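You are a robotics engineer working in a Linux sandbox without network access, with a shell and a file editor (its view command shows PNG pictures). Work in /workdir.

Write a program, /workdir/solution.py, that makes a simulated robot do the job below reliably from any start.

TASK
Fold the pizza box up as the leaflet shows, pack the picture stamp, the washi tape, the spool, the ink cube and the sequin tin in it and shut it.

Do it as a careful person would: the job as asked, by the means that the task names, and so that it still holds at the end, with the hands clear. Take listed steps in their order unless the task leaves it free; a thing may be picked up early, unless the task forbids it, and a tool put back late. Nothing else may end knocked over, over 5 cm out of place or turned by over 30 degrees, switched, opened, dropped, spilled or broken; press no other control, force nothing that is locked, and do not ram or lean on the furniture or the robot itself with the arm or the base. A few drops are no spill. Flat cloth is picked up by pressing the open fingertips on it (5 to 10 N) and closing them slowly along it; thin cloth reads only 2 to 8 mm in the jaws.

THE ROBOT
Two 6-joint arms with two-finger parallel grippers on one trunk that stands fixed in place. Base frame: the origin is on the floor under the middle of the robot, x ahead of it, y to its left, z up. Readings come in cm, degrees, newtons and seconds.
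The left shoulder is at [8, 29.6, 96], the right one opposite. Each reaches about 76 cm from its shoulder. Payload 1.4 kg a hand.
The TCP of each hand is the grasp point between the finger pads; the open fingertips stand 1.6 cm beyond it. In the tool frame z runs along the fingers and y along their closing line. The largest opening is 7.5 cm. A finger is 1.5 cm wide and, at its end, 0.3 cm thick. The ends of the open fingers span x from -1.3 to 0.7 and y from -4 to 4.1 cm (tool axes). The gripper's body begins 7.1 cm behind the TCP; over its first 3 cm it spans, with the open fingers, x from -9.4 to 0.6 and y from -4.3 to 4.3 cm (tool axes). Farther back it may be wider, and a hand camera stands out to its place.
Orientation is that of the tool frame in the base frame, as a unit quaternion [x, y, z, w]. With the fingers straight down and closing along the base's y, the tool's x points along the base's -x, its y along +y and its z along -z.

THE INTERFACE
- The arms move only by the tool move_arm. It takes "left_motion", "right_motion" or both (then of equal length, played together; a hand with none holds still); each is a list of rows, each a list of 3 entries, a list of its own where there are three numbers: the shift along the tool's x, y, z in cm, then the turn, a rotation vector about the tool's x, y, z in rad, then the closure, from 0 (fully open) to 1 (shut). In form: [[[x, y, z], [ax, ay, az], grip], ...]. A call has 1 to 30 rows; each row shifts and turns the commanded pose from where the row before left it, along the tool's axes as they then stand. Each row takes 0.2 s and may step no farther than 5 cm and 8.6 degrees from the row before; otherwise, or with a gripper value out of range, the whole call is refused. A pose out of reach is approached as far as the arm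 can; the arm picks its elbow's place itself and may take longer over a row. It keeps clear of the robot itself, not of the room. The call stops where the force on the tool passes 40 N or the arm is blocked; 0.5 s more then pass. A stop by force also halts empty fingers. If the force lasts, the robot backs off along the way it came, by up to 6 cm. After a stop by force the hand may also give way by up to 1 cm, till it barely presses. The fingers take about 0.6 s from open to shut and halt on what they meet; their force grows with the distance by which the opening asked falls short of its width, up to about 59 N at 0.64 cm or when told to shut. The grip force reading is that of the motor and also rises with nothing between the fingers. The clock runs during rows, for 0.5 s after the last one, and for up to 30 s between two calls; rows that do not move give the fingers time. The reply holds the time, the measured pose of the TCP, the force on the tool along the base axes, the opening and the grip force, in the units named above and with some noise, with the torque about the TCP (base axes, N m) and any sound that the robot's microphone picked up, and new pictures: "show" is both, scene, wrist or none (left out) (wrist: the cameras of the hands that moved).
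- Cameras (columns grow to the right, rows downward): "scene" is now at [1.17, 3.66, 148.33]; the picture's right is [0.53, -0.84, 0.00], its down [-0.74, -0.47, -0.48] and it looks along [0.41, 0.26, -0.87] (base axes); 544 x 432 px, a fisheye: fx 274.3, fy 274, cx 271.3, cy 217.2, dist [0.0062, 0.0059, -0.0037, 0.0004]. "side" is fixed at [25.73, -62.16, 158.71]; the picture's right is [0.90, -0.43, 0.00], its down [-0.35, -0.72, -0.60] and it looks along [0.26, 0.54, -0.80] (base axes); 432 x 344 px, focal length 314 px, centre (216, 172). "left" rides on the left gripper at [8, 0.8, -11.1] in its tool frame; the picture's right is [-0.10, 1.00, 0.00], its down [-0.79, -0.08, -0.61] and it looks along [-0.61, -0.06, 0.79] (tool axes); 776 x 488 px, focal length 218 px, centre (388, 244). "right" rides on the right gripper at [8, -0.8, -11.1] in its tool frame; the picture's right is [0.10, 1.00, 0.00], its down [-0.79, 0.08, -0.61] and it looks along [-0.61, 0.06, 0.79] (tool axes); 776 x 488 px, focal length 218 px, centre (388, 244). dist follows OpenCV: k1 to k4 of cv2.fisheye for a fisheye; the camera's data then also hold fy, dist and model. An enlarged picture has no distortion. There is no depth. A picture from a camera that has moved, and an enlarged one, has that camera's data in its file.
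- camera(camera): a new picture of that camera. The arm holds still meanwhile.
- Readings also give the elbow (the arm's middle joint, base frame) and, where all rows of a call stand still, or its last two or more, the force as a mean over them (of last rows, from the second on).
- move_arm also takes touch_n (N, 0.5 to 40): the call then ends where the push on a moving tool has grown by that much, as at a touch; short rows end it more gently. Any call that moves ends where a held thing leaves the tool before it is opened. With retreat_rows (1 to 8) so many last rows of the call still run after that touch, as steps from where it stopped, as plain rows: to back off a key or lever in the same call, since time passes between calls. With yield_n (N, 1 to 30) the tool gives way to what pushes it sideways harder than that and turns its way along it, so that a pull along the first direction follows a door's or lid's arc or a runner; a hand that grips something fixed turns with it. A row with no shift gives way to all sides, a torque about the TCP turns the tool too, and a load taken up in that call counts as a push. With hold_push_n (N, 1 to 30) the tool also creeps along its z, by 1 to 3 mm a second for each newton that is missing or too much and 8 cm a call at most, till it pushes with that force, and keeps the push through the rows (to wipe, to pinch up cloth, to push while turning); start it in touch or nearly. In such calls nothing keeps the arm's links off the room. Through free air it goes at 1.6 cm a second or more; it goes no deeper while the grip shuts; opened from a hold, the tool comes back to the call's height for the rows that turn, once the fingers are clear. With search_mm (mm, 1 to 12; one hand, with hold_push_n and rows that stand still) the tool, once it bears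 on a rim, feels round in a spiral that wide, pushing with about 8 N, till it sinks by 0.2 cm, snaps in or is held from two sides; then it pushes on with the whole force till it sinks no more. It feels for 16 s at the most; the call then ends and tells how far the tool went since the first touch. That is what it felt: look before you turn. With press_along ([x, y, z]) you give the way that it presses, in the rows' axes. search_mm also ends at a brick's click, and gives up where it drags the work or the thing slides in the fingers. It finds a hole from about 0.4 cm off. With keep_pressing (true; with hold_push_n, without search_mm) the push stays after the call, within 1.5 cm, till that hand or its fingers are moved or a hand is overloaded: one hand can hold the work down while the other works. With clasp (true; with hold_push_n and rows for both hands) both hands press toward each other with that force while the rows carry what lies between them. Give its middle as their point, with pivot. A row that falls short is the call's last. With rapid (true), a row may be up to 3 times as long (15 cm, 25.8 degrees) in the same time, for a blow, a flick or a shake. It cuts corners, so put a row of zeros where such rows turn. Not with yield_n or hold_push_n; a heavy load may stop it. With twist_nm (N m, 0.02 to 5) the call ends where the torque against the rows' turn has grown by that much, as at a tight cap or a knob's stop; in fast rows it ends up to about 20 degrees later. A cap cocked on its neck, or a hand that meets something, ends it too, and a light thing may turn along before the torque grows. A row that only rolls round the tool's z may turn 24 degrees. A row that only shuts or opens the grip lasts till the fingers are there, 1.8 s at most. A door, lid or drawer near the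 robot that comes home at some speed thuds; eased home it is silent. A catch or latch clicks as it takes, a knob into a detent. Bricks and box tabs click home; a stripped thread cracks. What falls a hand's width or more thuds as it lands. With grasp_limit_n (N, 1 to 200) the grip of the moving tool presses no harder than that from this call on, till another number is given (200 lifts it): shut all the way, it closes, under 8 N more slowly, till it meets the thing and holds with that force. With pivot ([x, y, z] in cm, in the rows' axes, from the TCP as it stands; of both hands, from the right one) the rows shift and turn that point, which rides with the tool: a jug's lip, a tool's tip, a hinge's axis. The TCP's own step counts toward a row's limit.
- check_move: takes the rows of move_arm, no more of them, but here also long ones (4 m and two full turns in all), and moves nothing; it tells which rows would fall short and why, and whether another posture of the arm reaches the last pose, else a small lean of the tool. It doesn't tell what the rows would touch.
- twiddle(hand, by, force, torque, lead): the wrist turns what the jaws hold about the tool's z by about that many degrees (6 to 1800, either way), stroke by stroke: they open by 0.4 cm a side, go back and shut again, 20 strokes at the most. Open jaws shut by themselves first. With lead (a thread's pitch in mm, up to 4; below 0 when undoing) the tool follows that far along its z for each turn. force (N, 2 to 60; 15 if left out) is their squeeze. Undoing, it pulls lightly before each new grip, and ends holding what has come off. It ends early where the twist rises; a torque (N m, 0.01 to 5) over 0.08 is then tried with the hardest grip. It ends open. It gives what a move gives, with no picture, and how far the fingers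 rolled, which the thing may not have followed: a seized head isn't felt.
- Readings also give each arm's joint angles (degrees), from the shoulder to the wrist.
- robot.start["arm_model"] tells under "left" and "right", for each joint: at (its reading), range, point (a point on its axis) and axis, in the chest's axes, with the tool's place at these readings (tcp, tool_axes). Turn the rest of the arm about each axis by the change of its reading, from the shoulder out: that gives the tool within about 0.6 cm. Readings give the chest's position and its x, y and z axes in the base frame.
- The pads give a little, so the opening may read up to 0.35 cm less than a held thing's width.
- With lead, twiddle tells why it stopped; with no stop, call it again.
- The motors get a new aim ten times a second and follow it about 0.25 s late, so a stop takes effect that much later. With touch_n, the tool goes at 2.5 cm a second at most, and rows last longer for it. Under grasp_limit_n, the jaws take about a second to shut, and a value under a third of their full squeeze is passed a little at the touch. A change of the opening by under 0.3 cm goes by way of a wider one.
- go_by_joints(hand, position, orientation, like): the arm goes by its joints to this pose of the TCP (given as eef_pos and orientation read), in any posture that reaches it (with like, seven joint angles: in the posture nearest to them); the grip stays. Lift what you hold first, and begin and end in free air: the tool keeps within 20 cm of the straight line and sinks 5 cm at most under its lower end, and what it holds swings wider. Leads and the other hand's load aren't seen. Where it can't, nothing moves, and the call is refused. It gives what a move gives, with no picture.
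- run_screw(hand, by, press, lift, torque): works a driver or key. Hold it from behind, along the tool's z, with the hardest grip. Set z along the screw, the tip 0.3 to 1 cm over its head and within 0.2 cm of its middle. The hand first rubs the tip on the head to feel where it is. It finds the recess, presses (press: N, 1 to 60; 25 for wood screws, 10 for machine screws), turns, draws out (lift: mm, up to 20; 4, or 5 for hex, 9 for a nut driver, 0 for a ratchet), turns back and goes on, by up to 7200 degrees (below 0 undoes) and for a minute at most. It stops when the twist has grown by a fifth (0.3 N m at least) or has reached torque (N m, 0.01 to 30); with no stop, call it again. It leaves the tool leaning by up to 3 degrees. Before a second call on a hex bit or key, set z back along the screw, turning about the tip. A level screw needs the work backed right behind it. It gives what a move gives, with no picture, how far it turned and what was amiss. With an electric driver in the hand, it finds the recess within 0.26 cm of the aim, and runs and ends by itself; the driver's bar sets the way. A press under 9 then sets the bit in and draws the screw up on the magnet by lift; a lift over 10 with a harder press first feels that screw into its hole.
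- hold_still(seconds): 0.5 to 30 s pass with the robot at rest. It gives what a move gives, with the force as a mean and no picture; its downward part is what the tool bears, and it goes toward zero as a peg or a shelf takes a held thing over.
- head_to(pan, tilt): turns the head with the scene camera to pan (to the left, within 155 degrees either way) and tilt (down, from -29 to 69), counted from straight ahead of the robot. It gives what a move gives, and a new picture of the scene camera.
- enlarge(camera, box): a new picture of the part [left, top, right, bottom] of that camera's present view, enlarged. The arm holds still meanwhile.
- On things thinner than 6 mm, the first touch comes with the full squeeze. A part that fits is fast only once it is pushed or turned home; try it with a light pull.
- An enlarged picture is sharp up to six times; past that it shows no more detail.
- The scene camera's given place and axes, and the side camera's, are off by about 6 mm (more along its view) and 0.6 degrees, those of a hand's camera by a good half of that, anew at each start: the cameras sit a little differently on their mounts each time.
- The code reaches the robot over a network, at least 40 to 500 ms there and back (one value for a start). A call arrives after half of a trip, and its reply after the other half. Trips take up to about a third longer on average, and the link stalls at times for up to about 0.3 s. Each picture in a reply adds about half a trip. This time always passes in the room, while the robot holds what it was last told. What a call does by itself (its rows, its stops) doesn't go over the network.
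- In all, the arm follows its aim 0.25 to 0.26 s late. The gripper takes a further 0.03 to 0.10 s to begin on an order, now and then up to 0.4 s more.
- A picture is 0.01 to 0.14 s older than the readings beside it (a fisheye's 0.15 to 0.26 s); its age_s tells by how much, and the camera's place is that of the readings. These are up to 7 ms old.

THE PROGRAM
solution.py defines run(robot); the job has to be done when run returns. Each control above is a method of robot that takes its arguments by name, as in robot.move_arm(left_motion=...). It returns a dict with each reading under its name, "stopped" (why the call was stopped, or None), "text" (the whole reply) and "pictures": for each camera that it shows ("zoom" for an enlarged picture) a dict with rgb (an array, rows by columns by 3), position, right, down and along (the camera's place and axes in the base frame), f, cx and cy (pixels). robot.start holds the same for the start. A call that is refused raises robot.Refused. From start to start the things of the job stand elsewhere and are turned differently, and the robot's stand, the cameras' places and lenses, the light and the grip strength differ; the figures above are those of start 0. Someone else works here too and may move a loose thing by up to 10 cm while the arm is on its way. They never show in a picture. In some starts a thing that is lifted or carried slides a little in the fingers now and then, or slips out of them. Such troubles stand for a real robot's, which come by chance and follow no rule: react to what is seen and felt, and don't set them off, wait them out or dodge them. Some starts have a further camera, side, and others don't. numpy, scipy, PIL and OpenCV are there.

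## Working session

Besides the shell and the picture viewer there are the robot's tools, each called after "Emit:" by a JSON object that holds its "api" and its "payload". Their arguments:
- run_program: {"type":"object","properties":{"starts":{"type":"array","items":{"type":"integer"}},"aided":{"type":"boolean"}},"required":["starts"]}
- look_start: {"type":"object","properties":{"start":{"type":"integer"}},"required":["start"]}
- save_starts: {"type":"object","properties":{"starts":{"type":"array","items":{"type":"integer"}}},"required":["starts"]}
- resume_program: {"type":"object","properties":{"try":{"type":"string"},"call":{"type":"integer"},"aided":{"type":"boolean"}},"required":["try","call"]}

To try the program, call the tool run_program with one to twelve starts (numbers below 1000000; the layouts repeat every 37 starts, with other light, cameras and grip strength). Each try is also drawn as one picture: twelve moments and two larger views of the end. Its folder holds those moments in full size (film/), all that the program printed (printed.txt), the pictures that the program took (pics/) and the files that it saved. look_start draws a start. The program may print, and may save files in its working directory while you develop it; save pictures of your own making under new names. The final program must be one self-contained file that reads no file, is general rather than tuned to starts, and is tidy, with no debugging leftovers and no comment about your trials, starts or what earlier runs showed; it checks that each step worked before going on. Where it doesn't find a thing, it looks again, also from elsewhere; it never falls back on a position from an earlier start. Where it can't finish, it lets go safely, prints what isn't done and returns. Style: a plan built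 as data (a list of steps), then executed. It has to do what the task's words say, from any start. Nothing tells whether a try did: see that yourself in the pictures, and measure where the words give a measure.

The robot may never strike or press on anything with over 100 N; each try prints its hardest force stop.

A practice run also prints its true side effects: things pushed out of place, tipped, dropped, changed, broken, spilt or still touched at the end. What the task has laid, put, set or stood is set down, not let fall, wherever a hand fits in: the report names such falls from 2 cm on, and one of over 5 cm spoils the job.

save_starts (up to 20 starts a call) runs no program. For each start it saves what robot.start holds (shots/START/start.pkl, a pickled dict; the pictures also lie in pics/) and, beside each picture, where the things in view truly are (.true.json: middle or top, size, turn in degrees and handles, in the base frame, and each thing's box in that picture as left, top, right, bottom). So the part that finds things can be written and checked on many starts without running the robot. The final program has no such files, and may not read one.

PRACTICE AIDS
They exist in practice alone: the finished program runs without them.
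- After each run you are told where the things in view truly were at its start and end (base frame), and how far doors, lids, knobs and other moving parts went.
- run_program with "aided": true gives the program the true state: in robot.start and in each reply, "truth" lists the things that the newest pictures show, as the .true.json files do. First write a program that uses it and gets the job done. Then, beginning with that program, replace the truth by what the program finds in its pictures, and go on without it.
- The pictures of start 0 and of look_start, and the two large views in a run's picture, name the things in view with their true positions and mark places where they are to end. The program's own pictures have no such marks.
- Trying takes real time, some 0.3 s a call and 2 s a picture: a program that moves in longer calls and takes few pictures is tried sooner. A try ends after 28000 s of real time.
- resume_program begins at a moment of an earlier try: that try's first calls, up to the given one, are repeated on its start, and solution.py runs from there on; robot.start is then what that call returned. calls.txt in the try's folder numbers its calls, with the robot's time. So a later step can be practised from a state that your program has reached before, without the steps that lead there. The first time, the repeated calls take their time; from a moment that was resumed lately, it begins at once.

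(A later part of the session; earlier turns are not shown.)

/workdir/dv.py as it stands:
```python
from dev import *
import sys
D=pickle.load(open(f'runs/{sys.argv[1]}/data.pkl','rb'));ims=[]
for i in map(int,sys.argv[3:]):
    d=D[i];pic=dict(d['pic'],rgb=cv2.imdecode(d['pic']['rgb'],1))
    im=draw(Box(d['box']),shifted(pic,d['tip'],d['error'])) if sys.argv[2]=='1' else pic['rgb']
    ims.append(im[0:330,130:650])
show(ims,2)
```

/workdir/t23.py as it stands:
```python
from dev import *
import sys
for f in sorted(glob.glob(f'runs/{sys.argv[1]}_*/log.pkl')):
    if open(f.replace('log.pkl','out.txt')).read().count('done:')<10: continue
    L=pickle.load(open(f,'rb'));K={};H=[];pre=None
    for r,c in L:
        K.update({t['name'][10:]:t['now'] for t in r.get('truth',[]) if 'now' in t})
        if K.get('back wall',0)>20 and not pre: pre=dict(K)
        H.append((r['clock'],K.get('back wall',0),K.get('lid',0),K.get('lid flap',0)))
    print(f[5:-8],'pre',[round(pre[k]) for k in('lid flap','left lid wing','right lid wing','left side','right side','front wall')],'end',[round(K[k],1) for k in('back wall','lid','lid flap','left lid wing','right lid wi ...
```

```bash
cd /workdir && for d in runs/098_*; do echo $d $(sed -n '/done: stand the wings/,/done: stand the flap/p' $d/out.txt | grep -o 'V flap.*\| flap [0-9!=]*' | tr '\n' ';' | sed 's/V flap 0 0//g'); done; python3 t23.py '09*'
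```

```text
runs/098_start10 right 490 506; flap 17; right 507 516; flap 31; right 517 530; flap 61; flap ;
runs/098_start14 right 527 545; flap 16; right 546 555; flap 38; right 556 568; flap 46; flap 46!=92; flap 91; flap ;
runs/098_start15 right 580 596; flap 15; right 597 606; flap 34; right 607 619; flap 67; flap ;
runs/098_start16
runs/098_start17
runs/098_start18 right 616 633; flap 15; right 634 643; right 644 653; flap 34; right 654 666; flap 82; flap ;
runs/098_start19 right 487 504; flap 8; right 505 514; right 515 524; flap 20; right 525 534; flap 28; right 535 547; flap 60; flap ;
runs/098_start23 right 409 426; flap 14; right 428 437; flap 27; flap 27!=34; right 438 451; flap 69; flap ;
runs/098_start34 right 665 682; flap 17; right 683 692; flap 38; right 693 705; flap 42; flap 42!=93; flap 88; flap ;
runs/098_start35 right 525 540; flap 15; right 541 550; flap 33; right 551 563; flap 65; flap ;
runs/098_start5 right 567 584; flap 14; right 585 594; flap 18; right 595 604; flap 31; right 605 617; flap 62; flap ;
runs/098_start9 right 642 661; flap 11; right 662 671; flap 29; right 672 685; flap 61; flap ;
091_start1 pre [62, 90, 88, 89, 90, 90] end [87.6, 93.9, 84.4, 90.2, 88.1, 89.5, 89.7, 89.5] [168, 173, 181, 181, 181, 181, 182, 182]
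091_start11 pre [68, 90, 92, 90, 90, 89] end [87.7, 94.4, 85.3, 89.6, 91.3, 90.2, 90.0, 89.4] [179, 182, 182, 182, 182, 182, 182, 182]
091_start3 pre [64, 88, 89, 90, 91, 89] end [87.7, 94.6, 84.1, 88.1, 89.4, 90.3, 91.1, 89.5] [168, 173, 181, 181, 182, 182, 182, 182]
091_start4 pre [65, 91, 93, 90, 92, 90] end [87.7, 94.6, 83.7, 90.6, 92.3, 89.7, 91.4, 89.5] [182, 182, 182, 182, 182, 182, 182, 182]
091_start7 pre [63, 90, 97, 89, 89, 90] end [87.6, 93.0, 85.3, 89.9, 95.8, 89.1, 89.4, 89.5] [175, 179, 179, 181, 181, 181, 181, 181]
093_start0 pre [65, 93, 89, 90, 89, 89] end [87.6, 94.1, 84.8, 93.1, 89.3, 89.6, 89.6, 89.5] [168, 173, 180, 180, 182, 182, 182, 182]
093_start12 pre [64, 93, 89, 90, 90, 89] end [87.7, 94.6, 84.8, 92.8, 89.2, 89.6, 90.3, 89.5] [172, 174, 181, 182, 182, 182, 182, 182]
093_start2 pre [63, 97, 90, 89, 89, 89] end [87.5, 92.2, 86.2, 96.5, 90.1, 89.2, 89.2, 89.5] [168, 173, 180, 180, 180, 180, 180, 180]
093_start35 pre [63, 90, 95, 89, 89, 90] end [87.2, 88.0, 90.2, 90.0, 94.7, 89.0, 89.2, 89.5] [170, 175, 175, 173, 175, 175, 175, 175]
093_start5 pre [57, 89, 0, 91, 89, 90] end [86.6, 85.4, 91.6, 88.6, -4.3, 90.8, 88.9, 89.4] [168, 172, 175, 175, 170, 174, 175, 172]
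096_start13 pre [58, 90, 96, 90, 89, 89] end [87.7, 94.6, 84.7, 89.4, 95.2, 89.7, 89.6, 89.5] [170, 181, 181, 182, 182, 182, 182, 182]
096_start19 pre [74, 95, 90, 89, 89, 90] end [87.0, 88.1, 90.3, 94.4, 90.0, 89.2, 89.1, 89.4] [174, 175, 175, 175, 173, 175, 175, 175]
096_start20 pre [62, 90, 94, 89, 90, 90] end [87.5, 92.3, 86.4, 90.1, 92.7, 89.3, 89.6, 89.5] [172, 169, 179, 179, 180, 180, 180, 180]
096_start6 pre [64, 90, 89, 90, 89, 90] end [87.6, 93.6, 84.7, 89.4, 88.8, 89.7, 89.5, 89.5] [170, 176, 180, 180, 181, 181, 181, 181]
098_start14 pre [92, 94, 90, 89, 89, 90] end [52.8, 57.8, 91.6, 87.7, 83.9, 88.8, 88.8, 89.5] [128, 128, 128, 128, 133, 129, 111, 111]
098_start15 pre [69, 98, 89, 90, 90, 89] end [87.7, 94.1, 84.9, 98.0, 88.7, 89.6, 89.6, 89.5] [171, 174, 182, 182, 182, 182, 182, 182]
098_start18 pre [82, 96, 90, 89, 90, 90] end [87.5, 92.0, 87.6, 95.9, 89.6, 89.3, 89.7, 89.5] [173, 179, 180, 180, 180, 180, 180, 180]
098_start19 pre [61, 88, 90, 89, 89, 89] end [46.3, 46.6, 60.9, 85.0, 85.0, 89.2, 89.2, 89.4] [93, 96, 93, 93, 92, 96, 93, 93]
098_start23 pre [70, 90, 96, 90, 90, 90] end [87.6, 93.5, 84.8, 90.3, 95.7, 89.7, 89.9, 89.5] [169, 178, 180, 180, 181, 181, 181, 181]Traceback (most recent call last):
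  File "/workdir/t23.py", line 10, in <module>
    print(f[5:-8],'pre',[round(pre[k]) for k in('lid flap','left lid wing','right lid wing','left side','right side','front wall')],'end',[round(K[k],1) for k in('back wall','lid','lid flap','left lid wing','right lid wing','left side','right side','front wall')],[round(h[1]+h[2]) for h in H[-16::2]])
                               ~~~^^^
TypeError: 'NoneType' object is not subscriptable
```

```bash
cd /workdir && python3 fl.py 098_start14 right 546 569 flap; python3 fl.py 098_start34 right 693 706 flap;  python3 fl.py 098_start18 right 654 667 flap; python3 fl.py 098_start10 right 517 531 flap; sed -n '/^class Pinch/,/^def presses/p' src/e_reach.py
```

```text
546 el105: [N12 H2 r1 i2.7 w7.5/0 a19][N19 H3 r1 i2.7 w6.7/10 a19][N25 H6 r8 i2.9 w6.4/9 a33][N24 H8 r16 i2.9 w6.0/5 a47][N26 H5 r25 i3.0 w5.6/7 a61][N22 H7 r31 i3.0 w5.2/7 a72][N21 H6 r32 i3.0 w5.2/7 a72][N-3 H-1 r0 i2.8 w7.5/0 a39]
556 el104: [N12 H2 r1 i3.4 w7.5/0 a39][N21 H3 r1 i3.5 w6.5/1 a45][N24 H5 r7 i3.7 w5.8/0 a64][N24 H8 r15 i3.8 w4.8/0 a86][N25 H6 r24 i3.9 w3.6/0 a107][N22 H6 r30 i3.9 w2.0/0 a147][N21 H5 r30 i3.8 w1.8/0 a150][N19 H0 r23 i3.7 w1.8/0 a155][N22 H9 r24 i3.8 w1.8/0 a155][N22 H8 r24 i3.8 w1.8/0 a155][N-1 H-0 r0 i3.4 w7.5/0 a92]

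693 el89: [N13 H3 r-0 i3.7 w7.5/0 a39][N20 H4 r-0 i3.9 w6.8/0 a44][N23 H7 r7 i4.0 w6.1/0 a64][N22 H7 r15 i4.0 w5.0/0 a87][N22 H9 r24 i4.0 w3.5/0 a115][N24 H7 r30 i3.8 w1.9/0 a154][N26 H8 r30 i3.9 w1.9/0 a154][N26 H4 r22 i3.9 w1.9/0 a158][N26 H8 r23 i4.0 w1.9/0 a158][N21 H8 r24 i3.9 w1.9/0 a157][N1 H-2 r-0 i3.2 w7.5/0 a93 b0.5]

654 el74: [N16 H2 r0 i3.4 w7.5/0 a34][N21 H3 r0 i3.5 w6.9/10 a36][N23 H6 r8 i3.7 w6.1/1 a57][N22 H6 r16 i3.8 w5.2/0 a78][N25 H7 r24 i3.9 w4.0/0 a100][N21 H5 r31 i3.9 w2.2/0 a139][N21 H4 r31 i3.8 w2.2/0 a137][N23 H1 r23 i3.6 w2.2/0 a141][N23 H7 r24 i3.8 w2.2/0 a140][N23 H4 r24 i3.8 w2.2/0 a140][N2 H-3 r0 i3.2 w7.5/0 a82]

517 el76: [N14 H3 r-0 i3.3 w7.5/0 a31][N24 H4 r-0 i3.5 w6.8/11 a32][N26 H2 r7 i3.7 w6.3/10 a48][N26 H4 r15 i3.8 w5.7/3 a65][N24 H3 r24 i3.8 w5.0/0 a82][N22 H2 r31 i3.7 w3.7/0 a104][N22 H2 r31 i3.7 w3.7/0 a104][N23 H-0 r22 i3.6 w3.7/0 a99][N23 H4 r23 i3.7 w3.6/0 a102][N22 H2 r24 i3.7 w3.2/0 a108][N25 H1 r24 i3.6 w3.1/0 a108][N1 H-5 r0 i2.9 w7.5/0 a62]
class Pinch:
    """Poses of a hand whose jaws close across a crease that lies on the table.

    Places are given outward from the crease and up from the card; a roll lifts the outer finger.
    """

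    def __init__(self, box, name, station, flip, pitch, roll):
        _, at, out, _ = PANELS[name]
        self.roll = roll
        self.out = box.way(*out)
        self.along = np.cross(Z, self.out)
        self.crease = box.point(at[0], at[1], CARD + 0.6 * abs(sin(pitch))) + self.along * station
        self.upright = hand_turn(heading(self.out) + 90 * flip) @ spin(-Y * pitch)

    def inner(self, x, z, roll=0.0, width=WIDEST):
        """The pose with the inner fingertip at this place."""
        turn = spin(-self.along * roll)
        tip = self.crease + self.out * x + Z * (z + 0.3 * max(0, sin(roll))) + turn @ self.out * width / 2
        return tip, turn @ self.upright, width

    def outer(self, x, z, roll=0.0, width=WIDEST):
        return self.inner(x - width * cos(roll), z - width * sin(roll), roll, width)

    def middle(self, x, z, roll=0.0, width=WIDEST):
        return self.inner(x - width / 2 * cos(roll), z - width / 2 * sin(roll), roll, width)

    def place(self, point):
        return (point - self.crease) @ self.out, point[2] - TABLE - CARD


def pinch_ways(box, name, stations, poses, but, pitches=(0, 15, 28), rolls=(0,)):
    """The ways to work across a crease; poses(pinch) are those that count, and the panels in but may be touched."""
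    edges, ways = raised_edges(box, *but), []
    for key in product(stations, (1, -1), pitches, rolls):
        taken = poses(Pinch(box, name, *key))
        cost = 0.5 * abs(key[0]) + 0.1 * (key[2] + abs(key[3]))
        ways.append(Way(key, taken, cost + max(clashes(edges, pose) for pose in taken)))
    return ways


def presses(box, spots, width=5.0, leans=(0, 22, 36), changes=()):
```

```bash
cd /workdir && python3 bx.py 098_start19 641 657 back lid flap 'right wing' 'left wing' top; python3 bx.py 098_start9 879 894 back lid flap 'right wing' 'left wing' top inner; python3 dv.py 098_start19 1 89 91 93 >/dev/null; cp pics/m.png pics/m1.png; python3 dv.py 098_start9 1 112 113 114 >/dev/null
```

```text
27.5
641 l 0.6,10.3,18.1 F -3,5,0 w0.0/0 r 0.0,-8.3,3.8 F 0,1,2 w0.9/58 | 48.2,-12.7,74.1,21.0,0.0 None 10.3 60.8 89.7 88.0 89.3 
642 r -0.0,-8.0,5.4 F -6,5,1 w2.3/0 | 48.2,-12.7,74.1,21.0,0.0 None 8.2 60.8 89.7 88.0 87.7 
643 l 0.3,6.3,7.1 F -2,3,3 w7.5/0 | 48.2,-12.8,74.1,20.0,0.0 90.5 53.9 None None None 86.3 
644 l 0.2,5.9,6.4 F -3,9,6 w7.5/0 | 48.5,-13.4,74.1,20.0,0.0 90.6 61.7 64.6 None None 86.3 
645 r 0.4,-11.9,10.3 F 8,-6,-1 w0.0/45 | 48.5,-13.6,74.1,20.0,0.0 90.5 63.1 61.6 None 88.0 86.3 
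646 r 0.2,-8.8,13.3 F -7,5,-2 w0.0/44 | 48.5,-13.6,74.1,20.0,0.0 90.5 63.7 61.6 89.7 88.0 86.3 
647 r 0.2,-7.0,10.3 F 4,-5,0 w0.0/44 | 48.4,-13.3,74.1,21.0,0.0 85.3 72.5 75.1 None None 86.3 
648 l 0.4,5.2,5.8 F 0,0,1 w7.5/0 r 0.1,-7.6,8.7 F 0,-1,2 w0.0/44 | 48.3,-12.8,74.1,21.0,0.0 85.9 77.1 74.4 None None 86.3 
649 r 0.2,-7.3,8.2 F 3,-5,0 w0.0/44 | 48.2,-12.5,74.1,21.0,0.0 86.0 78.1 86.6 None None 86.3 
650 r 0.4,-6.9,8.4 F 3,-6,0 w0.0/44 | 48.2,-12.4,74.1,21.0,0.0 86.0 78.3 96.4 None None 86.3 
651 r 0.4,-6.8,8.7 F 1,-6,-2 w0.0/44 | 48.2,-12.4,74.1,21.0,0.0 86.0 77.8 96.6 None None 86.3 
652 r 0.5,-6.6,9.2 F 2,-6,-0 w0.0/44 | 48.2,-12.4,74.1,21.0,0.0 86.0 77.6 95.4 None None 86.2 
653 r 0.5,-6.6,9.7 F 2,-9,1 w0.0/45 | 48.2,-12.2,74.1,22.0,0.0 86.0 78.3 74.4 None None 86.2 
654 l 1.0,16.3,11.0 F 3,-2,-1 w7.5/0 | 47.3,-10.8,74.1,21.0,0.0 None 76.2 64.7 89.6 88.0 86.2 
655 r 0.5,-18.0,12.4 F -7,6,0 w7.5/0 | 46.9,-9.9,74.1,21.0,0.0 46.3 43.8 61.5 89.6 88.0 86.2 
656 r 0.3,-8.1,8.1 F -1,0,3 w3.4/0 | 46.9,-9.9,74.1,21.0,0.0 None 43.8 61.5 89.6 88.0 86.2 
33.0
879 l -0.3,-8.6,3.7 F 0,0,3 w0.8/54 r -0.1,10.7,18.0 F -4,3,-0 w0.0/0 | 43.4,-7.8,74.3,-163.0,1.0 None 11.0 61.5 89.6 98.1 81.2 99.2 
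880 l -0.4,-8.2,5.3 F -2,2,0 w2.3/0 | 43.7,-8.5,74.1,-163.0,0.0 None 7.7 61.5 89.6 98.1 79.4 99.6 
881 r -0.2,6.4,7.0 F -1,4,2 w7.5/0 | 43.7,-8.2,74.1,-163.0,0.0 90.5 60.6 61.2 None None 78.0 101.1 
882 r -0.2,6.2,7.0 F -2,6,4 w7.5/0 | 43.7,-7.5,74.1,-162.0,0.0 90.5 61.2 67.0 None None 77.6 101.4 
883 l -0.4,-11.8,10.2 F 3,-3,-0 w0.0/39 | 43.5,-7.1,74.1,-162.0,0.0 90.5 61.5 62.1 89.6 None 77.6 101.4 
884 l -0.1,-9.1,13.2 F -5,3,-2 w0.0/40 | 43.5,-7.1,74.1,-162.0,0.0 90.5 61.7 62.1 89.6 98.0 77.6 101.4 
885 l 0.0,-7.0,10.4 F 3,-5,0 w0.0/40 | 43.5,-7.1,74.1,-162.0,0.0 86.1 68.2 83.3 89.6 None 77.6 101.4 
886 l -0.1,-7.3,8.9 F 1,-1,3 w0.0/40 r -0.1,6.1,6.6 F 2,-1,5 w7.5/0 | 43.5,-7.4,74.1,-162.0,0.0 85.3 72.9 88.5 None None 77.6 101.4 
887 l -0.0,-6.8,7.6 F 3,-6,-0 w0.0/40 | 43.5,-7.4,74.1,-162.0,0.0 85.3 72.8 103.7 None None 77.6 101.4 
888 l -0.0,-6.5,4.7 F -0,-1,4 w0.0/39 r -0.1,5.8,6.2 F 5,4,13 w7.5/0 | 43.6,-7.3,74.1,-162.0,0.0 85.9 72.5 96.1 None None 77.6 101.4 
889 r -0.1,5.8,6.3 F 3,4,13 w7.5/0 | 43.6,-7.3,74.1,-162.0,0.0 85.9 72.5 96.0 None None 77.6 101.5 
890 l -0.1,-7.7,5.3 F -2,5,-2 w0.0/40 r -0.1,6.0,6.2 F 2,1,9 w7.5/0 | 43.6,-6.7,74.1,-162.0,0.0 85.2 72.7 77.3 None None 77.6 101.5 
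891 l 0.0,-10.2,9.2 F -3,3,-2 w0.0/40 | 43.5,-6.6,74.1,-162.0,0.0 85.4 72.9 62.1 None None 77.6 101.5 
892 l 0.2,-5.7,5.2 F -0,-2,2 w0.0/40 | 43.6,-6.6,74.1,-162.0,0.0 85.4 73.0 109.7 None None 77.5 101.5 
893 | 43.6,-6.6,74.1,-162.0,0.0 85.4 73.1 109.7 None None 77.5 101.5 
```

View /workdir/pics/m1.png

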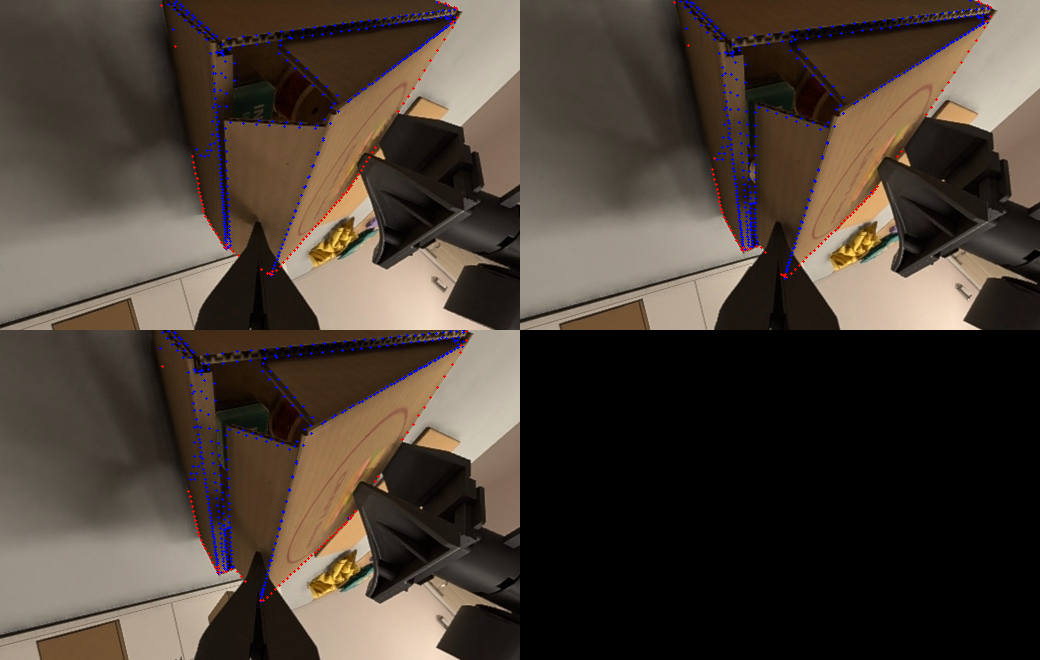

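```bash
cd /workdir; sed -n 1,22p src/g_find.py; for s in 9 10 34; do echo == $s; sed -n '/done: stand the flap/,/done: pack/p' runs/098_start$s/out.txt | cut -c1-75 | grep -v '^ L' | sed 's/stopped in row//;s/ spot//' | tr '\n' ';' | cut -c1-2600; echo; done; cat t19.py
```

```text
# Finding things on the table.


def from_above(pic, low, high, height, step):
    """A grid of points at a height, and the logarithms of the colours that the picture shows there."""
    x, y = np.mgrid[low[0]:high[0]:step, low[1]:high[1]:step]
    points = np.stack([x, y, np.full_like(x, height)], -1)
    return points, np.log(sample(pic["rgb"], project(pic, points)).astype(np.float32) + 10)


def best_cover(points, layers, reach, yaws, merit=sum):
    """The place where shapes cover most; layers pairs each map of gains with a shape's weight at given points."""
    step = points[1, 0, 0] - points[0, 0, 0]
    offsets = np.moveaxis(np.indices((2 * int(reach / step) + 1,) * 2) - int(reach / step), 0, -1) * step
    found = []
    for yaw in yaws:
        local = offsets @ spin(Z * yaw)[:2, :2]
        score = merit([cv2.filter2D(gain.astype(np.float32), -1, shape(local).astype(np.float32),
                                    borderType=cv2.BORDER_CONSTANT) for gain, shape in layers])
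        found.append((float(score.max()), *points.reshape(-1, 3)[score.argmax(), :2], yaw))
    return max(found)[0], vec(*max(found)[1:])

== 9
done: stand the flap up; 798 ink cube [46.4 26.  74.8] [-0.7  0.3]; 800 ink cube [46.3 26.1 74.8] [-0.8  0.4]; sight ink cube [46.6 25.8 74.3]; 811 ink cube [47.3 -6.7 74.3] [-0.2  0.4]; 815 spool [42.7 18.3 74.8] [-0.8  1.5]; 817 spool [43.4 18.9 74.8] [-0.   2.1]; sight spool None; 820 spool [42.8 18.3 74.8] [-0.7  1.5]; 822 spool [43.5 18.9 74.8] [0.  2.1]; sight spool None; 825 spool [42.8 18.3 74.8] [-0.7  1.5]; 827 spool [43.4 18.9 74.8] [-0.1  2.1]; sight spool None; 830 spool [42.9 18.4 74.8] [-0.6  1.6]; 832 spool [43.5 18.8 74.8] [-0.  2.]; sight spool [43.6 19.1 74.5]; 836 spool [43.5 19.7 74.8] [-0.4  2.3]; 840 spool [43.1 19.  74.8] [-0.8  1.6]; 842 spool [43.8 19.5 74.8] [-0.1  2.1]; sight spool None; 845 spool [43.2 19.  74.8] [-0.7  1.6]; 847 spool [43.9 19.8 74.8] [0.  2.4]; sight spool None; 849 spool [43.4 19.7 74.8] [-0.5  2.3]; 852 spool [43.1 19.  74.8] [-0.8  1.6]; 854 spool [43.9 19.5 74.8] [-0.   2.1]; sight spool None; 857 spool [43.1 19.  74.8] [-0.8  1.6]; 859 spool [43.9 19.7 74.8] [-0.   2.3]; sight spool None; 861 spool [43.2 19.6 74.8] [-0.7  2.2]; 864 spool [43.1 19.  74.8] [-0.8  1.6]; 866 spool [43.8 19.5 74.8] [-0.1  2.1]; sight spool [43.9 19.8 74.5]; 877 spool [ 47.9 -12.   74.3] [-0.   0.7]; 880 spool [ 47.9 -11.8  74.3] [-0.   0.9]; 882 spool [ 48.2 -12.   74.3] [0.3 0.7]; sight spool [ 48.5 -11.6  73.7]; 893 spool [ 47.8 -11.   74.3] [-0.   0.7]; 896 washi tape [49.2 11.8 74.8] [-0.5  1.2]; 898 washi tape [49.7 11.9 74.8] [-0.   1.3]; sight washi tape [50.1 12.3 74.3];  !! 757 None ['right hand out of reach, approached as far as the arm can: ;  !! 765 None ['right hand out of reach, approached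 as far as the arm can: ;  !! 766  1 (right hand): the force on the tool passed  []; 916 washi tape [54.1 15.  74.8] [1.3 2. ]; 918 washi tape [53.8 16.1 74.8] [1. 3.]; sight washi tape None; 920 washi tape [53.8 16.5 74.8] [1.  3.4]; 923 washi tape [57.6 14.9 74. ] [4.8 1.8]; 925 washi tape [57.6 16.2 74. ] [4.8 3.1]; sight washi tape None; 927 washi tape [53.6 16.6 74.8] [0.8 3.5]; 930 washi tape [54.6 15.  74.8] [1.8 1.9]; 932 washi tape [55.7 17.6 74. ] [2.9 4.5]; sight washi tape None; 934 washi tape [54.1 16.2 74.8] [1.3 3.1]; 937 washi tape [57.8 14.8 74. ] [5.  1.7]; 939 washi tape [55.1 16.8 74.8] [2.3 3.7]; sight washi tape None; 942 washi tape [54.4 15.  74.8] [1.6 1.9]; 944 washi tape [56.1 17.9 74. ] [3.3 4.8]; sight washi tape None; 946 washi tape [56.5 16.2 74. ] [3.7 3.1];shift right ('right side', 0, -1, 0, 0) [ 45. -10. 185.] [ 43.  -7. 195.]; 957 washi tape [53.3 13.3 74.8] [0.5 0.2]; 959 washi tape [55.8 1

== 10
done: stand the flap up; 626 ink cube [57.4 12.9 74.8] [-0.4  0.1]; 628 ink cube [57.1 13.  74.8] [-0.7  0.2]; sight ink cube [57.  13.  74.9]; 639 ink cube [44.9 -9.5 74.3] [-0.2  0.2]; 643 spool [49.3 13.  74.8] [0.9 1.8]; 645 spool [49.2 13.2 74.8] [0.8 2. ]; sight spool None; 647 spool [49.2 13.2 74.8] [0.8 2. ]; 650 spool [49.2 12.9 74.8] [0.8 1.7]; 652 spool [49.1 13.1 74.8] [0.7 1.9]; sight spool [48.9 12.9 75.1]; 663 spool [ 44.1 -13.1  74.3] [-1.9 -0.4]; 666 spool [48.3 -9.8 74.3] [2.3 2.9]; 668 spool [ 47.  -12.3  74.3] [1.  0.4]; sight spool None; 671 spool [ 47.2 -12.6  74.3] [1.2 0.1]; 673 spool [ 47.  -12.5  74.3] [1.  0.2]; sight spool [ 46.6 -12.7  74.8]; 684 spool [ 46.8 -13.3  74.3] [0.2 0.6]; 687 washi tape [45.4  4.7 74.8] [0.6 1.5]; 689 washi tape [45.3  4.7 74.8] [0.5 1.5]; sight washi tape None; 692 washi tape [45.4  4.6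 74.8] [0.6 1.4]; 694 washi tape [45.3  4.6 74.8] [0.5 1.4]; sight washi tape [45.3  4.6 74.9]; 705 washi tape [ 47.6 -17.7  74.3] [0.1 0.4]; 709 sequin tin [63.   6.3 74.8] [0.  0.2]; 711 sequin tin [62.9  6.3 74.8] [-0.1  0.2]; sight sequin tin [62.8  6.4 74.9]; 716 sequin tin [59.3 12.9 74.8] [-0.2  0.1]; 719 sequin tin [59.2 12.9 74.8] [-0.3  0.1]; 721 sequin tin [59.1 12.9 74.8] [-0.4  0.1]; sight sequin tin [59.  12.9 74.9];  !! 602  10 (left hand): the held thing left the tool; []; 729 sequin tin None None; 731 sequin tin None None; 733 sequin tin None None; 736 sequin tin [52.3 -5.4 74. ] [ 4.2 -0.6]; 739 sequin tin None None; 741 sequin tin [48.  -6.4 74.3] [0.4 0.8]; sight sequin tin None; 744 sequin tin [48.3 -6.1 74.3] [0.7 1.1]; 746 sequin tin [48.2 -6.2 74.3] [0.6 1. ]; sight sequin tin [48.2 -6.2 74.2];  !! 614  9 (right hand): the force on the tool passed  []; 751 sequin tin [47.9 -6.9 74.3] [0.1 0.4]; 754 sequin tin [47.9 -6.1 74.3] [0.1 1.2]; 756 sequin tin [48.  -6.3 74.3] [0.2 1. ]; sight sequin tin [47.8 -6.  73.8]; 761 sequin tin [48.  -6.7 74.3] [0.2 0.6]; 764 sequin tin [47.9 -6.2 74.3] [0.1 1.1]; 766 sequin tin [48.  -6.4 74.3] [0.2 0.9]; sight sequin tin [47.9 -6.1 73.8]; 771 sequin tin [47.9 -6.7 74.3] [0.1 0.6]; 774 sequin tin [48.  -6.1 74.3] [0.2 1.2]; 776 sequin tin [48.  -6.4 74.3] [0.2 0.9]; sight sequin tin [47.9 -6.  73.8]; 781 sequin tin [47.9 -6.6 74.3] [0.1 0.7]; 784 sequin tin [47.9 -6.  74.3] [0.1 1.3]; 786 sequin tin [48.  -6.3 74.3] [0.2 1. ]; sight sequin tin [47.9 -5.9 73.8]; 791 sequin tin [48.  -6.6 74.3] [0.2 0.7];stopped, as the sequin tin did not come right in 7 attempts; not done: pack;

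== 34
done: stand the flap up; 827 ink cube [40.   2.7 74.8] [ 1.3 -0.9]; 829 ink cube [39.4  2.4 74.8] [ 0.7 -1.2]; sight ink cube [39.   2.  75.7]; 844 ink cube [38.8  4.1 74.8] [-0.3  0.5]; 846 ink cube [38.6  4.3 74.8] [-0.5  0.7]; sight ink cube [38.5  4.3 74.9]; 857 ink cube [ 34.2 -11.9  74.3] [-0.2  0.5]; 860 spool [42.1 13.  74.8] [-0.4  0.6]; 862 spool [42.  13.2 74.8] [-0.5  0.8]; sight spool [42.3 13.1 74.4]; 873 spool [ 35.7 -16.5  74.3] [-0.   0.2]; 877 washi tape [39.7 19.4 74.8] [ 2.  -0.3]; 879 washi tape [38.9 19.2 74.8] [ 1.2 -0.5]; sight washi tape [38.4 18.3 75.8]; 884 washi tape [40.2 20.8 74.8] [ 1.3 -0.6]; 887 washi tape [40.8 21.  74.8] [ 1.9 -0.4]; 889 washi tape [40.  20.8 74.8] [ 1.1 -0.6]; sight washi tape [39.6 19.9 75.6]; 894 washi tape [41.  21.7 74.8] [ 1.2 -0.7]; 897 washi tape [41.9 22.1 74.8] [ 2.1 -0.3]; 899 washi tape [41.  21.9 74.8] [ 1.2 -0.5]; sight washi tape [40.5 20.9 75.7]; 904 washi tape [42.8 24.4 74. ] [1.9 0.7]; 908 washi tape [40.8 24.5 74. ] [-0.1  0.8]; 910 washi tape [40.7 24.5 74. ] [-0.2  0.8]; sight washi tape [40.4 24.6 74.3]; 921 washi tape [ 36.5 -21.7  74.3] [-0.   0.3]; 924 sequin tin [30.3  3.6 74.8] [-0.   0.6]; 926 sequin tin [30.1  3.8 74.8] [-0.2  0.8]; sight sequin tin [29.9  3.9 75.1]; 940 sequin tin [31.8  2.3 74.8] [ 1.6 -0.7]; 942 sequin tin [31.1  2.2 74.8] [ 0.9 -0.8]; sight sequin tin [30.6  1.4 76.1]; 947 sequin tin [31.4  2.6 74.8] [ 0.9 -1. ]; 950 sequin tin [31.9  2.8 74.8] [ 1.4 -0.8]; 952 sequin tin [31.4  2.7 74.8] [ 0.9 -0.9]; sight sequin tin [30.8  2.1 75.9]; 957 sequin tin [33.   3.9 74.8] [ 1.  -0.9]; 960 sequin tin [33.4  4.  74.8] [ 1.5 -0.8]; 962 sequin tin [32.9  3.9 74.8] [ 0.9 -0.9]; sight sequin tin [32.4  3.3 75.8]; 967 sequin tin [34.9  5.2 74.8] [ 1.1 -0.9]; 971 sequin tin [33.5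  6.7 74.8] [-0.3  0.6]; 973 sequin tin [33.6  6.8 74.8] [-0.2  0.7]; sight sequin tin [33.6  6.7 74.7]; 985 sequin tin [ 29.6 -15.4  74.3] [0.  0.1]; 988 picture stamp [33.9 12.2 74.8] [-0.2  0.8]; 990 picture stamp [33.7 12.3 74.8] [-0.4  0.9]; sight picture stamp [33.7 12.3 74.8];  !! 832  8 (left hand): the held thing left the tool;  []; 998 picture stamp [33.9  8.6 74.8] [-0.6  1. ]; 1002 picture stamp [33.9  7.8 74.8] [-0.6  0.2]; 1004 picture stamp [34.9  7.2 74.8] [ 0.4 -0.4]; sight picture stamp None; 1007 picture stamp [36.9  6.  74.8] [ 2.4 -1.6]; 1009 picture stamp [35.9  6.4 74.8] [ 1.4 -1.2]; sight picture stamp [34.6  7.2 76.5];  !! 844  9 (right hand): the held thing left the tool; []; 1015 picture stamp [29.4  6.3 74.8] [ 0.9 -0.8]; 1018 picture stamp [30.5  6.2 74.8] [ 2.  

from dev import *
import sys
run,n=sys.argv[1:3];name=sys.argv[5]
L=pickle.load(open(f'runs/{run}/log.pkl','rb'))
st=pickle.load(open(f'shots/{int(run.split("start")[1])%37}/start.pkl','rb'));a=Arm(n,st)
for i in range(int(sys.argv[3]),int(sys.argv[4])):
    r,c=L[i];a.read(r);T={t['name']:t for t in r.get('truth',[])}.get(name)
    print(i,a.force.round(0),a.tip.round(1),(c[n][0]-a.tip).round(1),a.turn[:,2].round(2),a.width,round(c[n][2],1),a.squeeze,T and (T['centre'],T['tilt']),(r['stopped'] or '')[:150])
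```

```bash
cd /workdir && sed -n '/^Good = /,$p' src/g_find.py; grep -n "GOODS = " -A8 src/b_model.py; for d in runs/09[1368]_*; do sed -n '/done: stand the flap/,/done: pack/p' $d/out.txt | grep -B1 'held thing' | cut -c1-60 | tr '\n' ' ' | sed "s|^.|$d &|;s/$/\n/"; done; python3 t19.py 098_start10 left 598 606 'sequin tin'
```

```text
Good = namedtuple("Good", "name size symmetry slot least marks")

GOODS = [
    Good("ink cube", (3.4, 3.4, 2.0), 90, (-2.7, -4.5), 0.2,
         [("teal", 0, bar(3.4, 3.4), 1), ("teal", 0, frame(3.4, 4.4), -0.7), ("teal", 0, ring(4, 5), -6)]),
    Good("spool", (3.8, 3.8, 3.0), 0, (-2.8, 0.0), 0.17,
         [("wood", 0, ring(0.5, 1.9), 1.5), ("red", 0, disc(1.9), -3), ("red", 2, disc(1.7), 0.3),
          ("shade", 0, disc(0.3), 0.7), ("shade", 0, ring(0.45, 0.9), -0.5), ("pink", 0, disc(4), -4)]),
    Good("washi tape", (4.2, 4.2, 1.8), 0, (-2.7, 4.9), 0.2,
         [("pink", 0, ring(1.4, 2.1), 0.8), ("pink", 0, disc(1.3), -1), ("pink", 0, ring(2.2, 2.8), -0.7)]),
    Good("sequin tin", (4.4, 4.4, 2.2), 0, (3.0, -2.8), 0.33,
         [("yellow", 0, disc(1.85), 1), ("yellow", 0, ring(1.9, 2.4), -2), ("yellow", 0, ring(2.5, 4.5), -3),
          ("teal", 0, ring(1.9, 2.6), -6)]),
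    Good("picture stamp", (5.0, 3.6, 2.2), 360, (3.0, 3.4), 0.2,
         [("green", 0, bar(3.6, 0.4, 0.12), 0.5), ("green", 0, bar(5.4, 2.4), -1),
          ("salmon", 0, bar(3.6, 0.4, -0.48), 0.5), ("salmon", 0, bar(5.4, 2.4), -1)]),
]


def colours(logs):
    """How much of each colour (0 to 1) shows at each point, measured against the brown of the card nearby."""
    tints = np.stack([logs[..., 0] - logs[..., 1], logs[..., 1] - logs[..., 2], logs[..., 1]], -1)
    usual = vec(0.25, 0.33, np.median(logs[..., 1]))
    brown = (abs(tints - usual)[..., :2] < 0.18).all(-1)
    red, yellow, light = np.moveaxis(tints - np.median(np.vstack([tints[brown], [usual] * 200]), 0), -1, 0)
    signs = {"teal": [-4 * red - 1.8, 3 * light + 3], "pink": [7 * red, -7 * yellow - 1.3, 4 * light + 2.4],
             "yellow": [5 * (yellow - red) - 0.85, 10 * yellow - 0.6, 7 * red + 2.8, 4 * light + 1.6],
             "green": [-5 * red, 5 * yellow], "salmon": [7 * red, -7 * yellow],
             "red": [5 * red - 1, -3 * light - 1.5], "shade": [0.4 - 1.2 * light],
             "wood": [2 - 9 * abs(red), 2 - 8 * abs(yellow), 4 * light + 3]}
    return {name: np.min(values, 0).clip(0, 1) for name, values in signs.items()}


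def find_good(pic, good, near, reach, ground):
    """The foot and yaw of a thing within reach of a point; None if it does not show. ground(point) is a height."""
    def share(shape):
        return lambda xy: shape(xy) / shape(xy).sum()

    def merit(shares):
        return np.prod([part.clip(0) ** weight if weight > 0 else np.exp(weight * part)
                        for part, (*_, weight) in zip(shares, good.marks)], 0)

    place, yaws = vec(*near[:2], 0), np.arange(0, good.symmetry or 1, 10)
    for step, window in ((0.16, reach), (0.07, 1.0)):
        top = ground(place * (1, 1, 0)) + good.size[2]
        maps = {depth: from_above(pic, place - window - 5, place + window + 5, top - depth, step)
                for _, depth, *_ in good.marks}
        shown = {depth: colours(logs) for depth, (_, logs) in maps.items()}
        layers = [(shown[depth][colour], share(shape)) for colour, depth, shape, _ in good.marks]
        score, place = best_cover(maps[0][0], layers, 5, yaws, merit)
        yaws = place[2] + (np.arange(-8, 9, 2) if good.symmetry else yaws)
    return (vec(*place[:2], top - good.size[2]), place[2]) if score > good.least else None


runs/098_start10  sight sequin tin [59.  12.9 74.9]   !! 602 stopped in row 10 (left hand): the held thing left  
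runs/098_start34  sight picture stamp [33.7 12.3 74.8]   !! 832 stopped in row 8 (left hand): the held thing left t --  sight picture stamp [34.6  7.2 76.5]   !! 844 stopped in row 9 (right hand): the held thing left  
runs/098_start9  sight washi tape [54.5 13.  74.8]   !! 826 stopped in row 10 (left hand): the held thing left  
598 [-0.  0.  0.] [59.3 12.7 75.7] [-0.   0.2 -0.2] [ 0.37 -0.12 -0.92] 6.74 6.8 0.0 ([59.5, 12.8, 75.9], 0) 
599 [ 0. -0.  1.] [59.3 12.7 75.6] [-0.   0.2 -0.2] [ 0.37 -0.12 -0.92] 4.23 0 13.3 ([59.4, 12.5, 75.9], 0) 
600 [ 0.  1. -4.] [59.2 12.9 82.9] [0.1 0.  0.1] [ 0.37 -0.12 -0.92] 4.23 0 13.8 ([59.3, 12.6, 83.0], 0) 
601 [ 0. -0. -0.] [ 40.  -11.9  83. ] [ 0.1  0.1 -0.2] [ 0.2  -0.21 -0.96] 2.31 0 0.1 ([48.1, -4.8, 80.5], 7) stopped in row 10 (left hand): the held thing left the tool; the commanded pose is now the measured one
602 [  7. -10.  -0.] [ 40.  -11.7  82.8] [ 0.  -0.1  0. ] [ 0.19 -0.21 -0.96] 0.99 0.0 0.0 ([48.1, -4.8, 80.5], 7) 
603 [ 4. -1.  1.] [57.  13.9 86.3] [-0.1 -0.2  0.1] [ 0.3  -0.11 -0.95] 7.53 7.5 0.0 ([48.1, -4.8, 80.5], 7) 
604 [-4.  0. -1.] [56.9 13.7 86.3] [-0.1 -0.   0.1] [ 0.31 -0.11 -0.95] 7.53 7.5 0.0 ([48.1, -4.8, 80.5], 7) 
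605 [ 4. -1.  2.] [56.8 13.7 86.2] [ 0.1 -0.   0.2] [ 0.3  -0.12 -0.95] 7.53 7.5 0.0 ([48.1, -4.8, 80.5], 7) 
```

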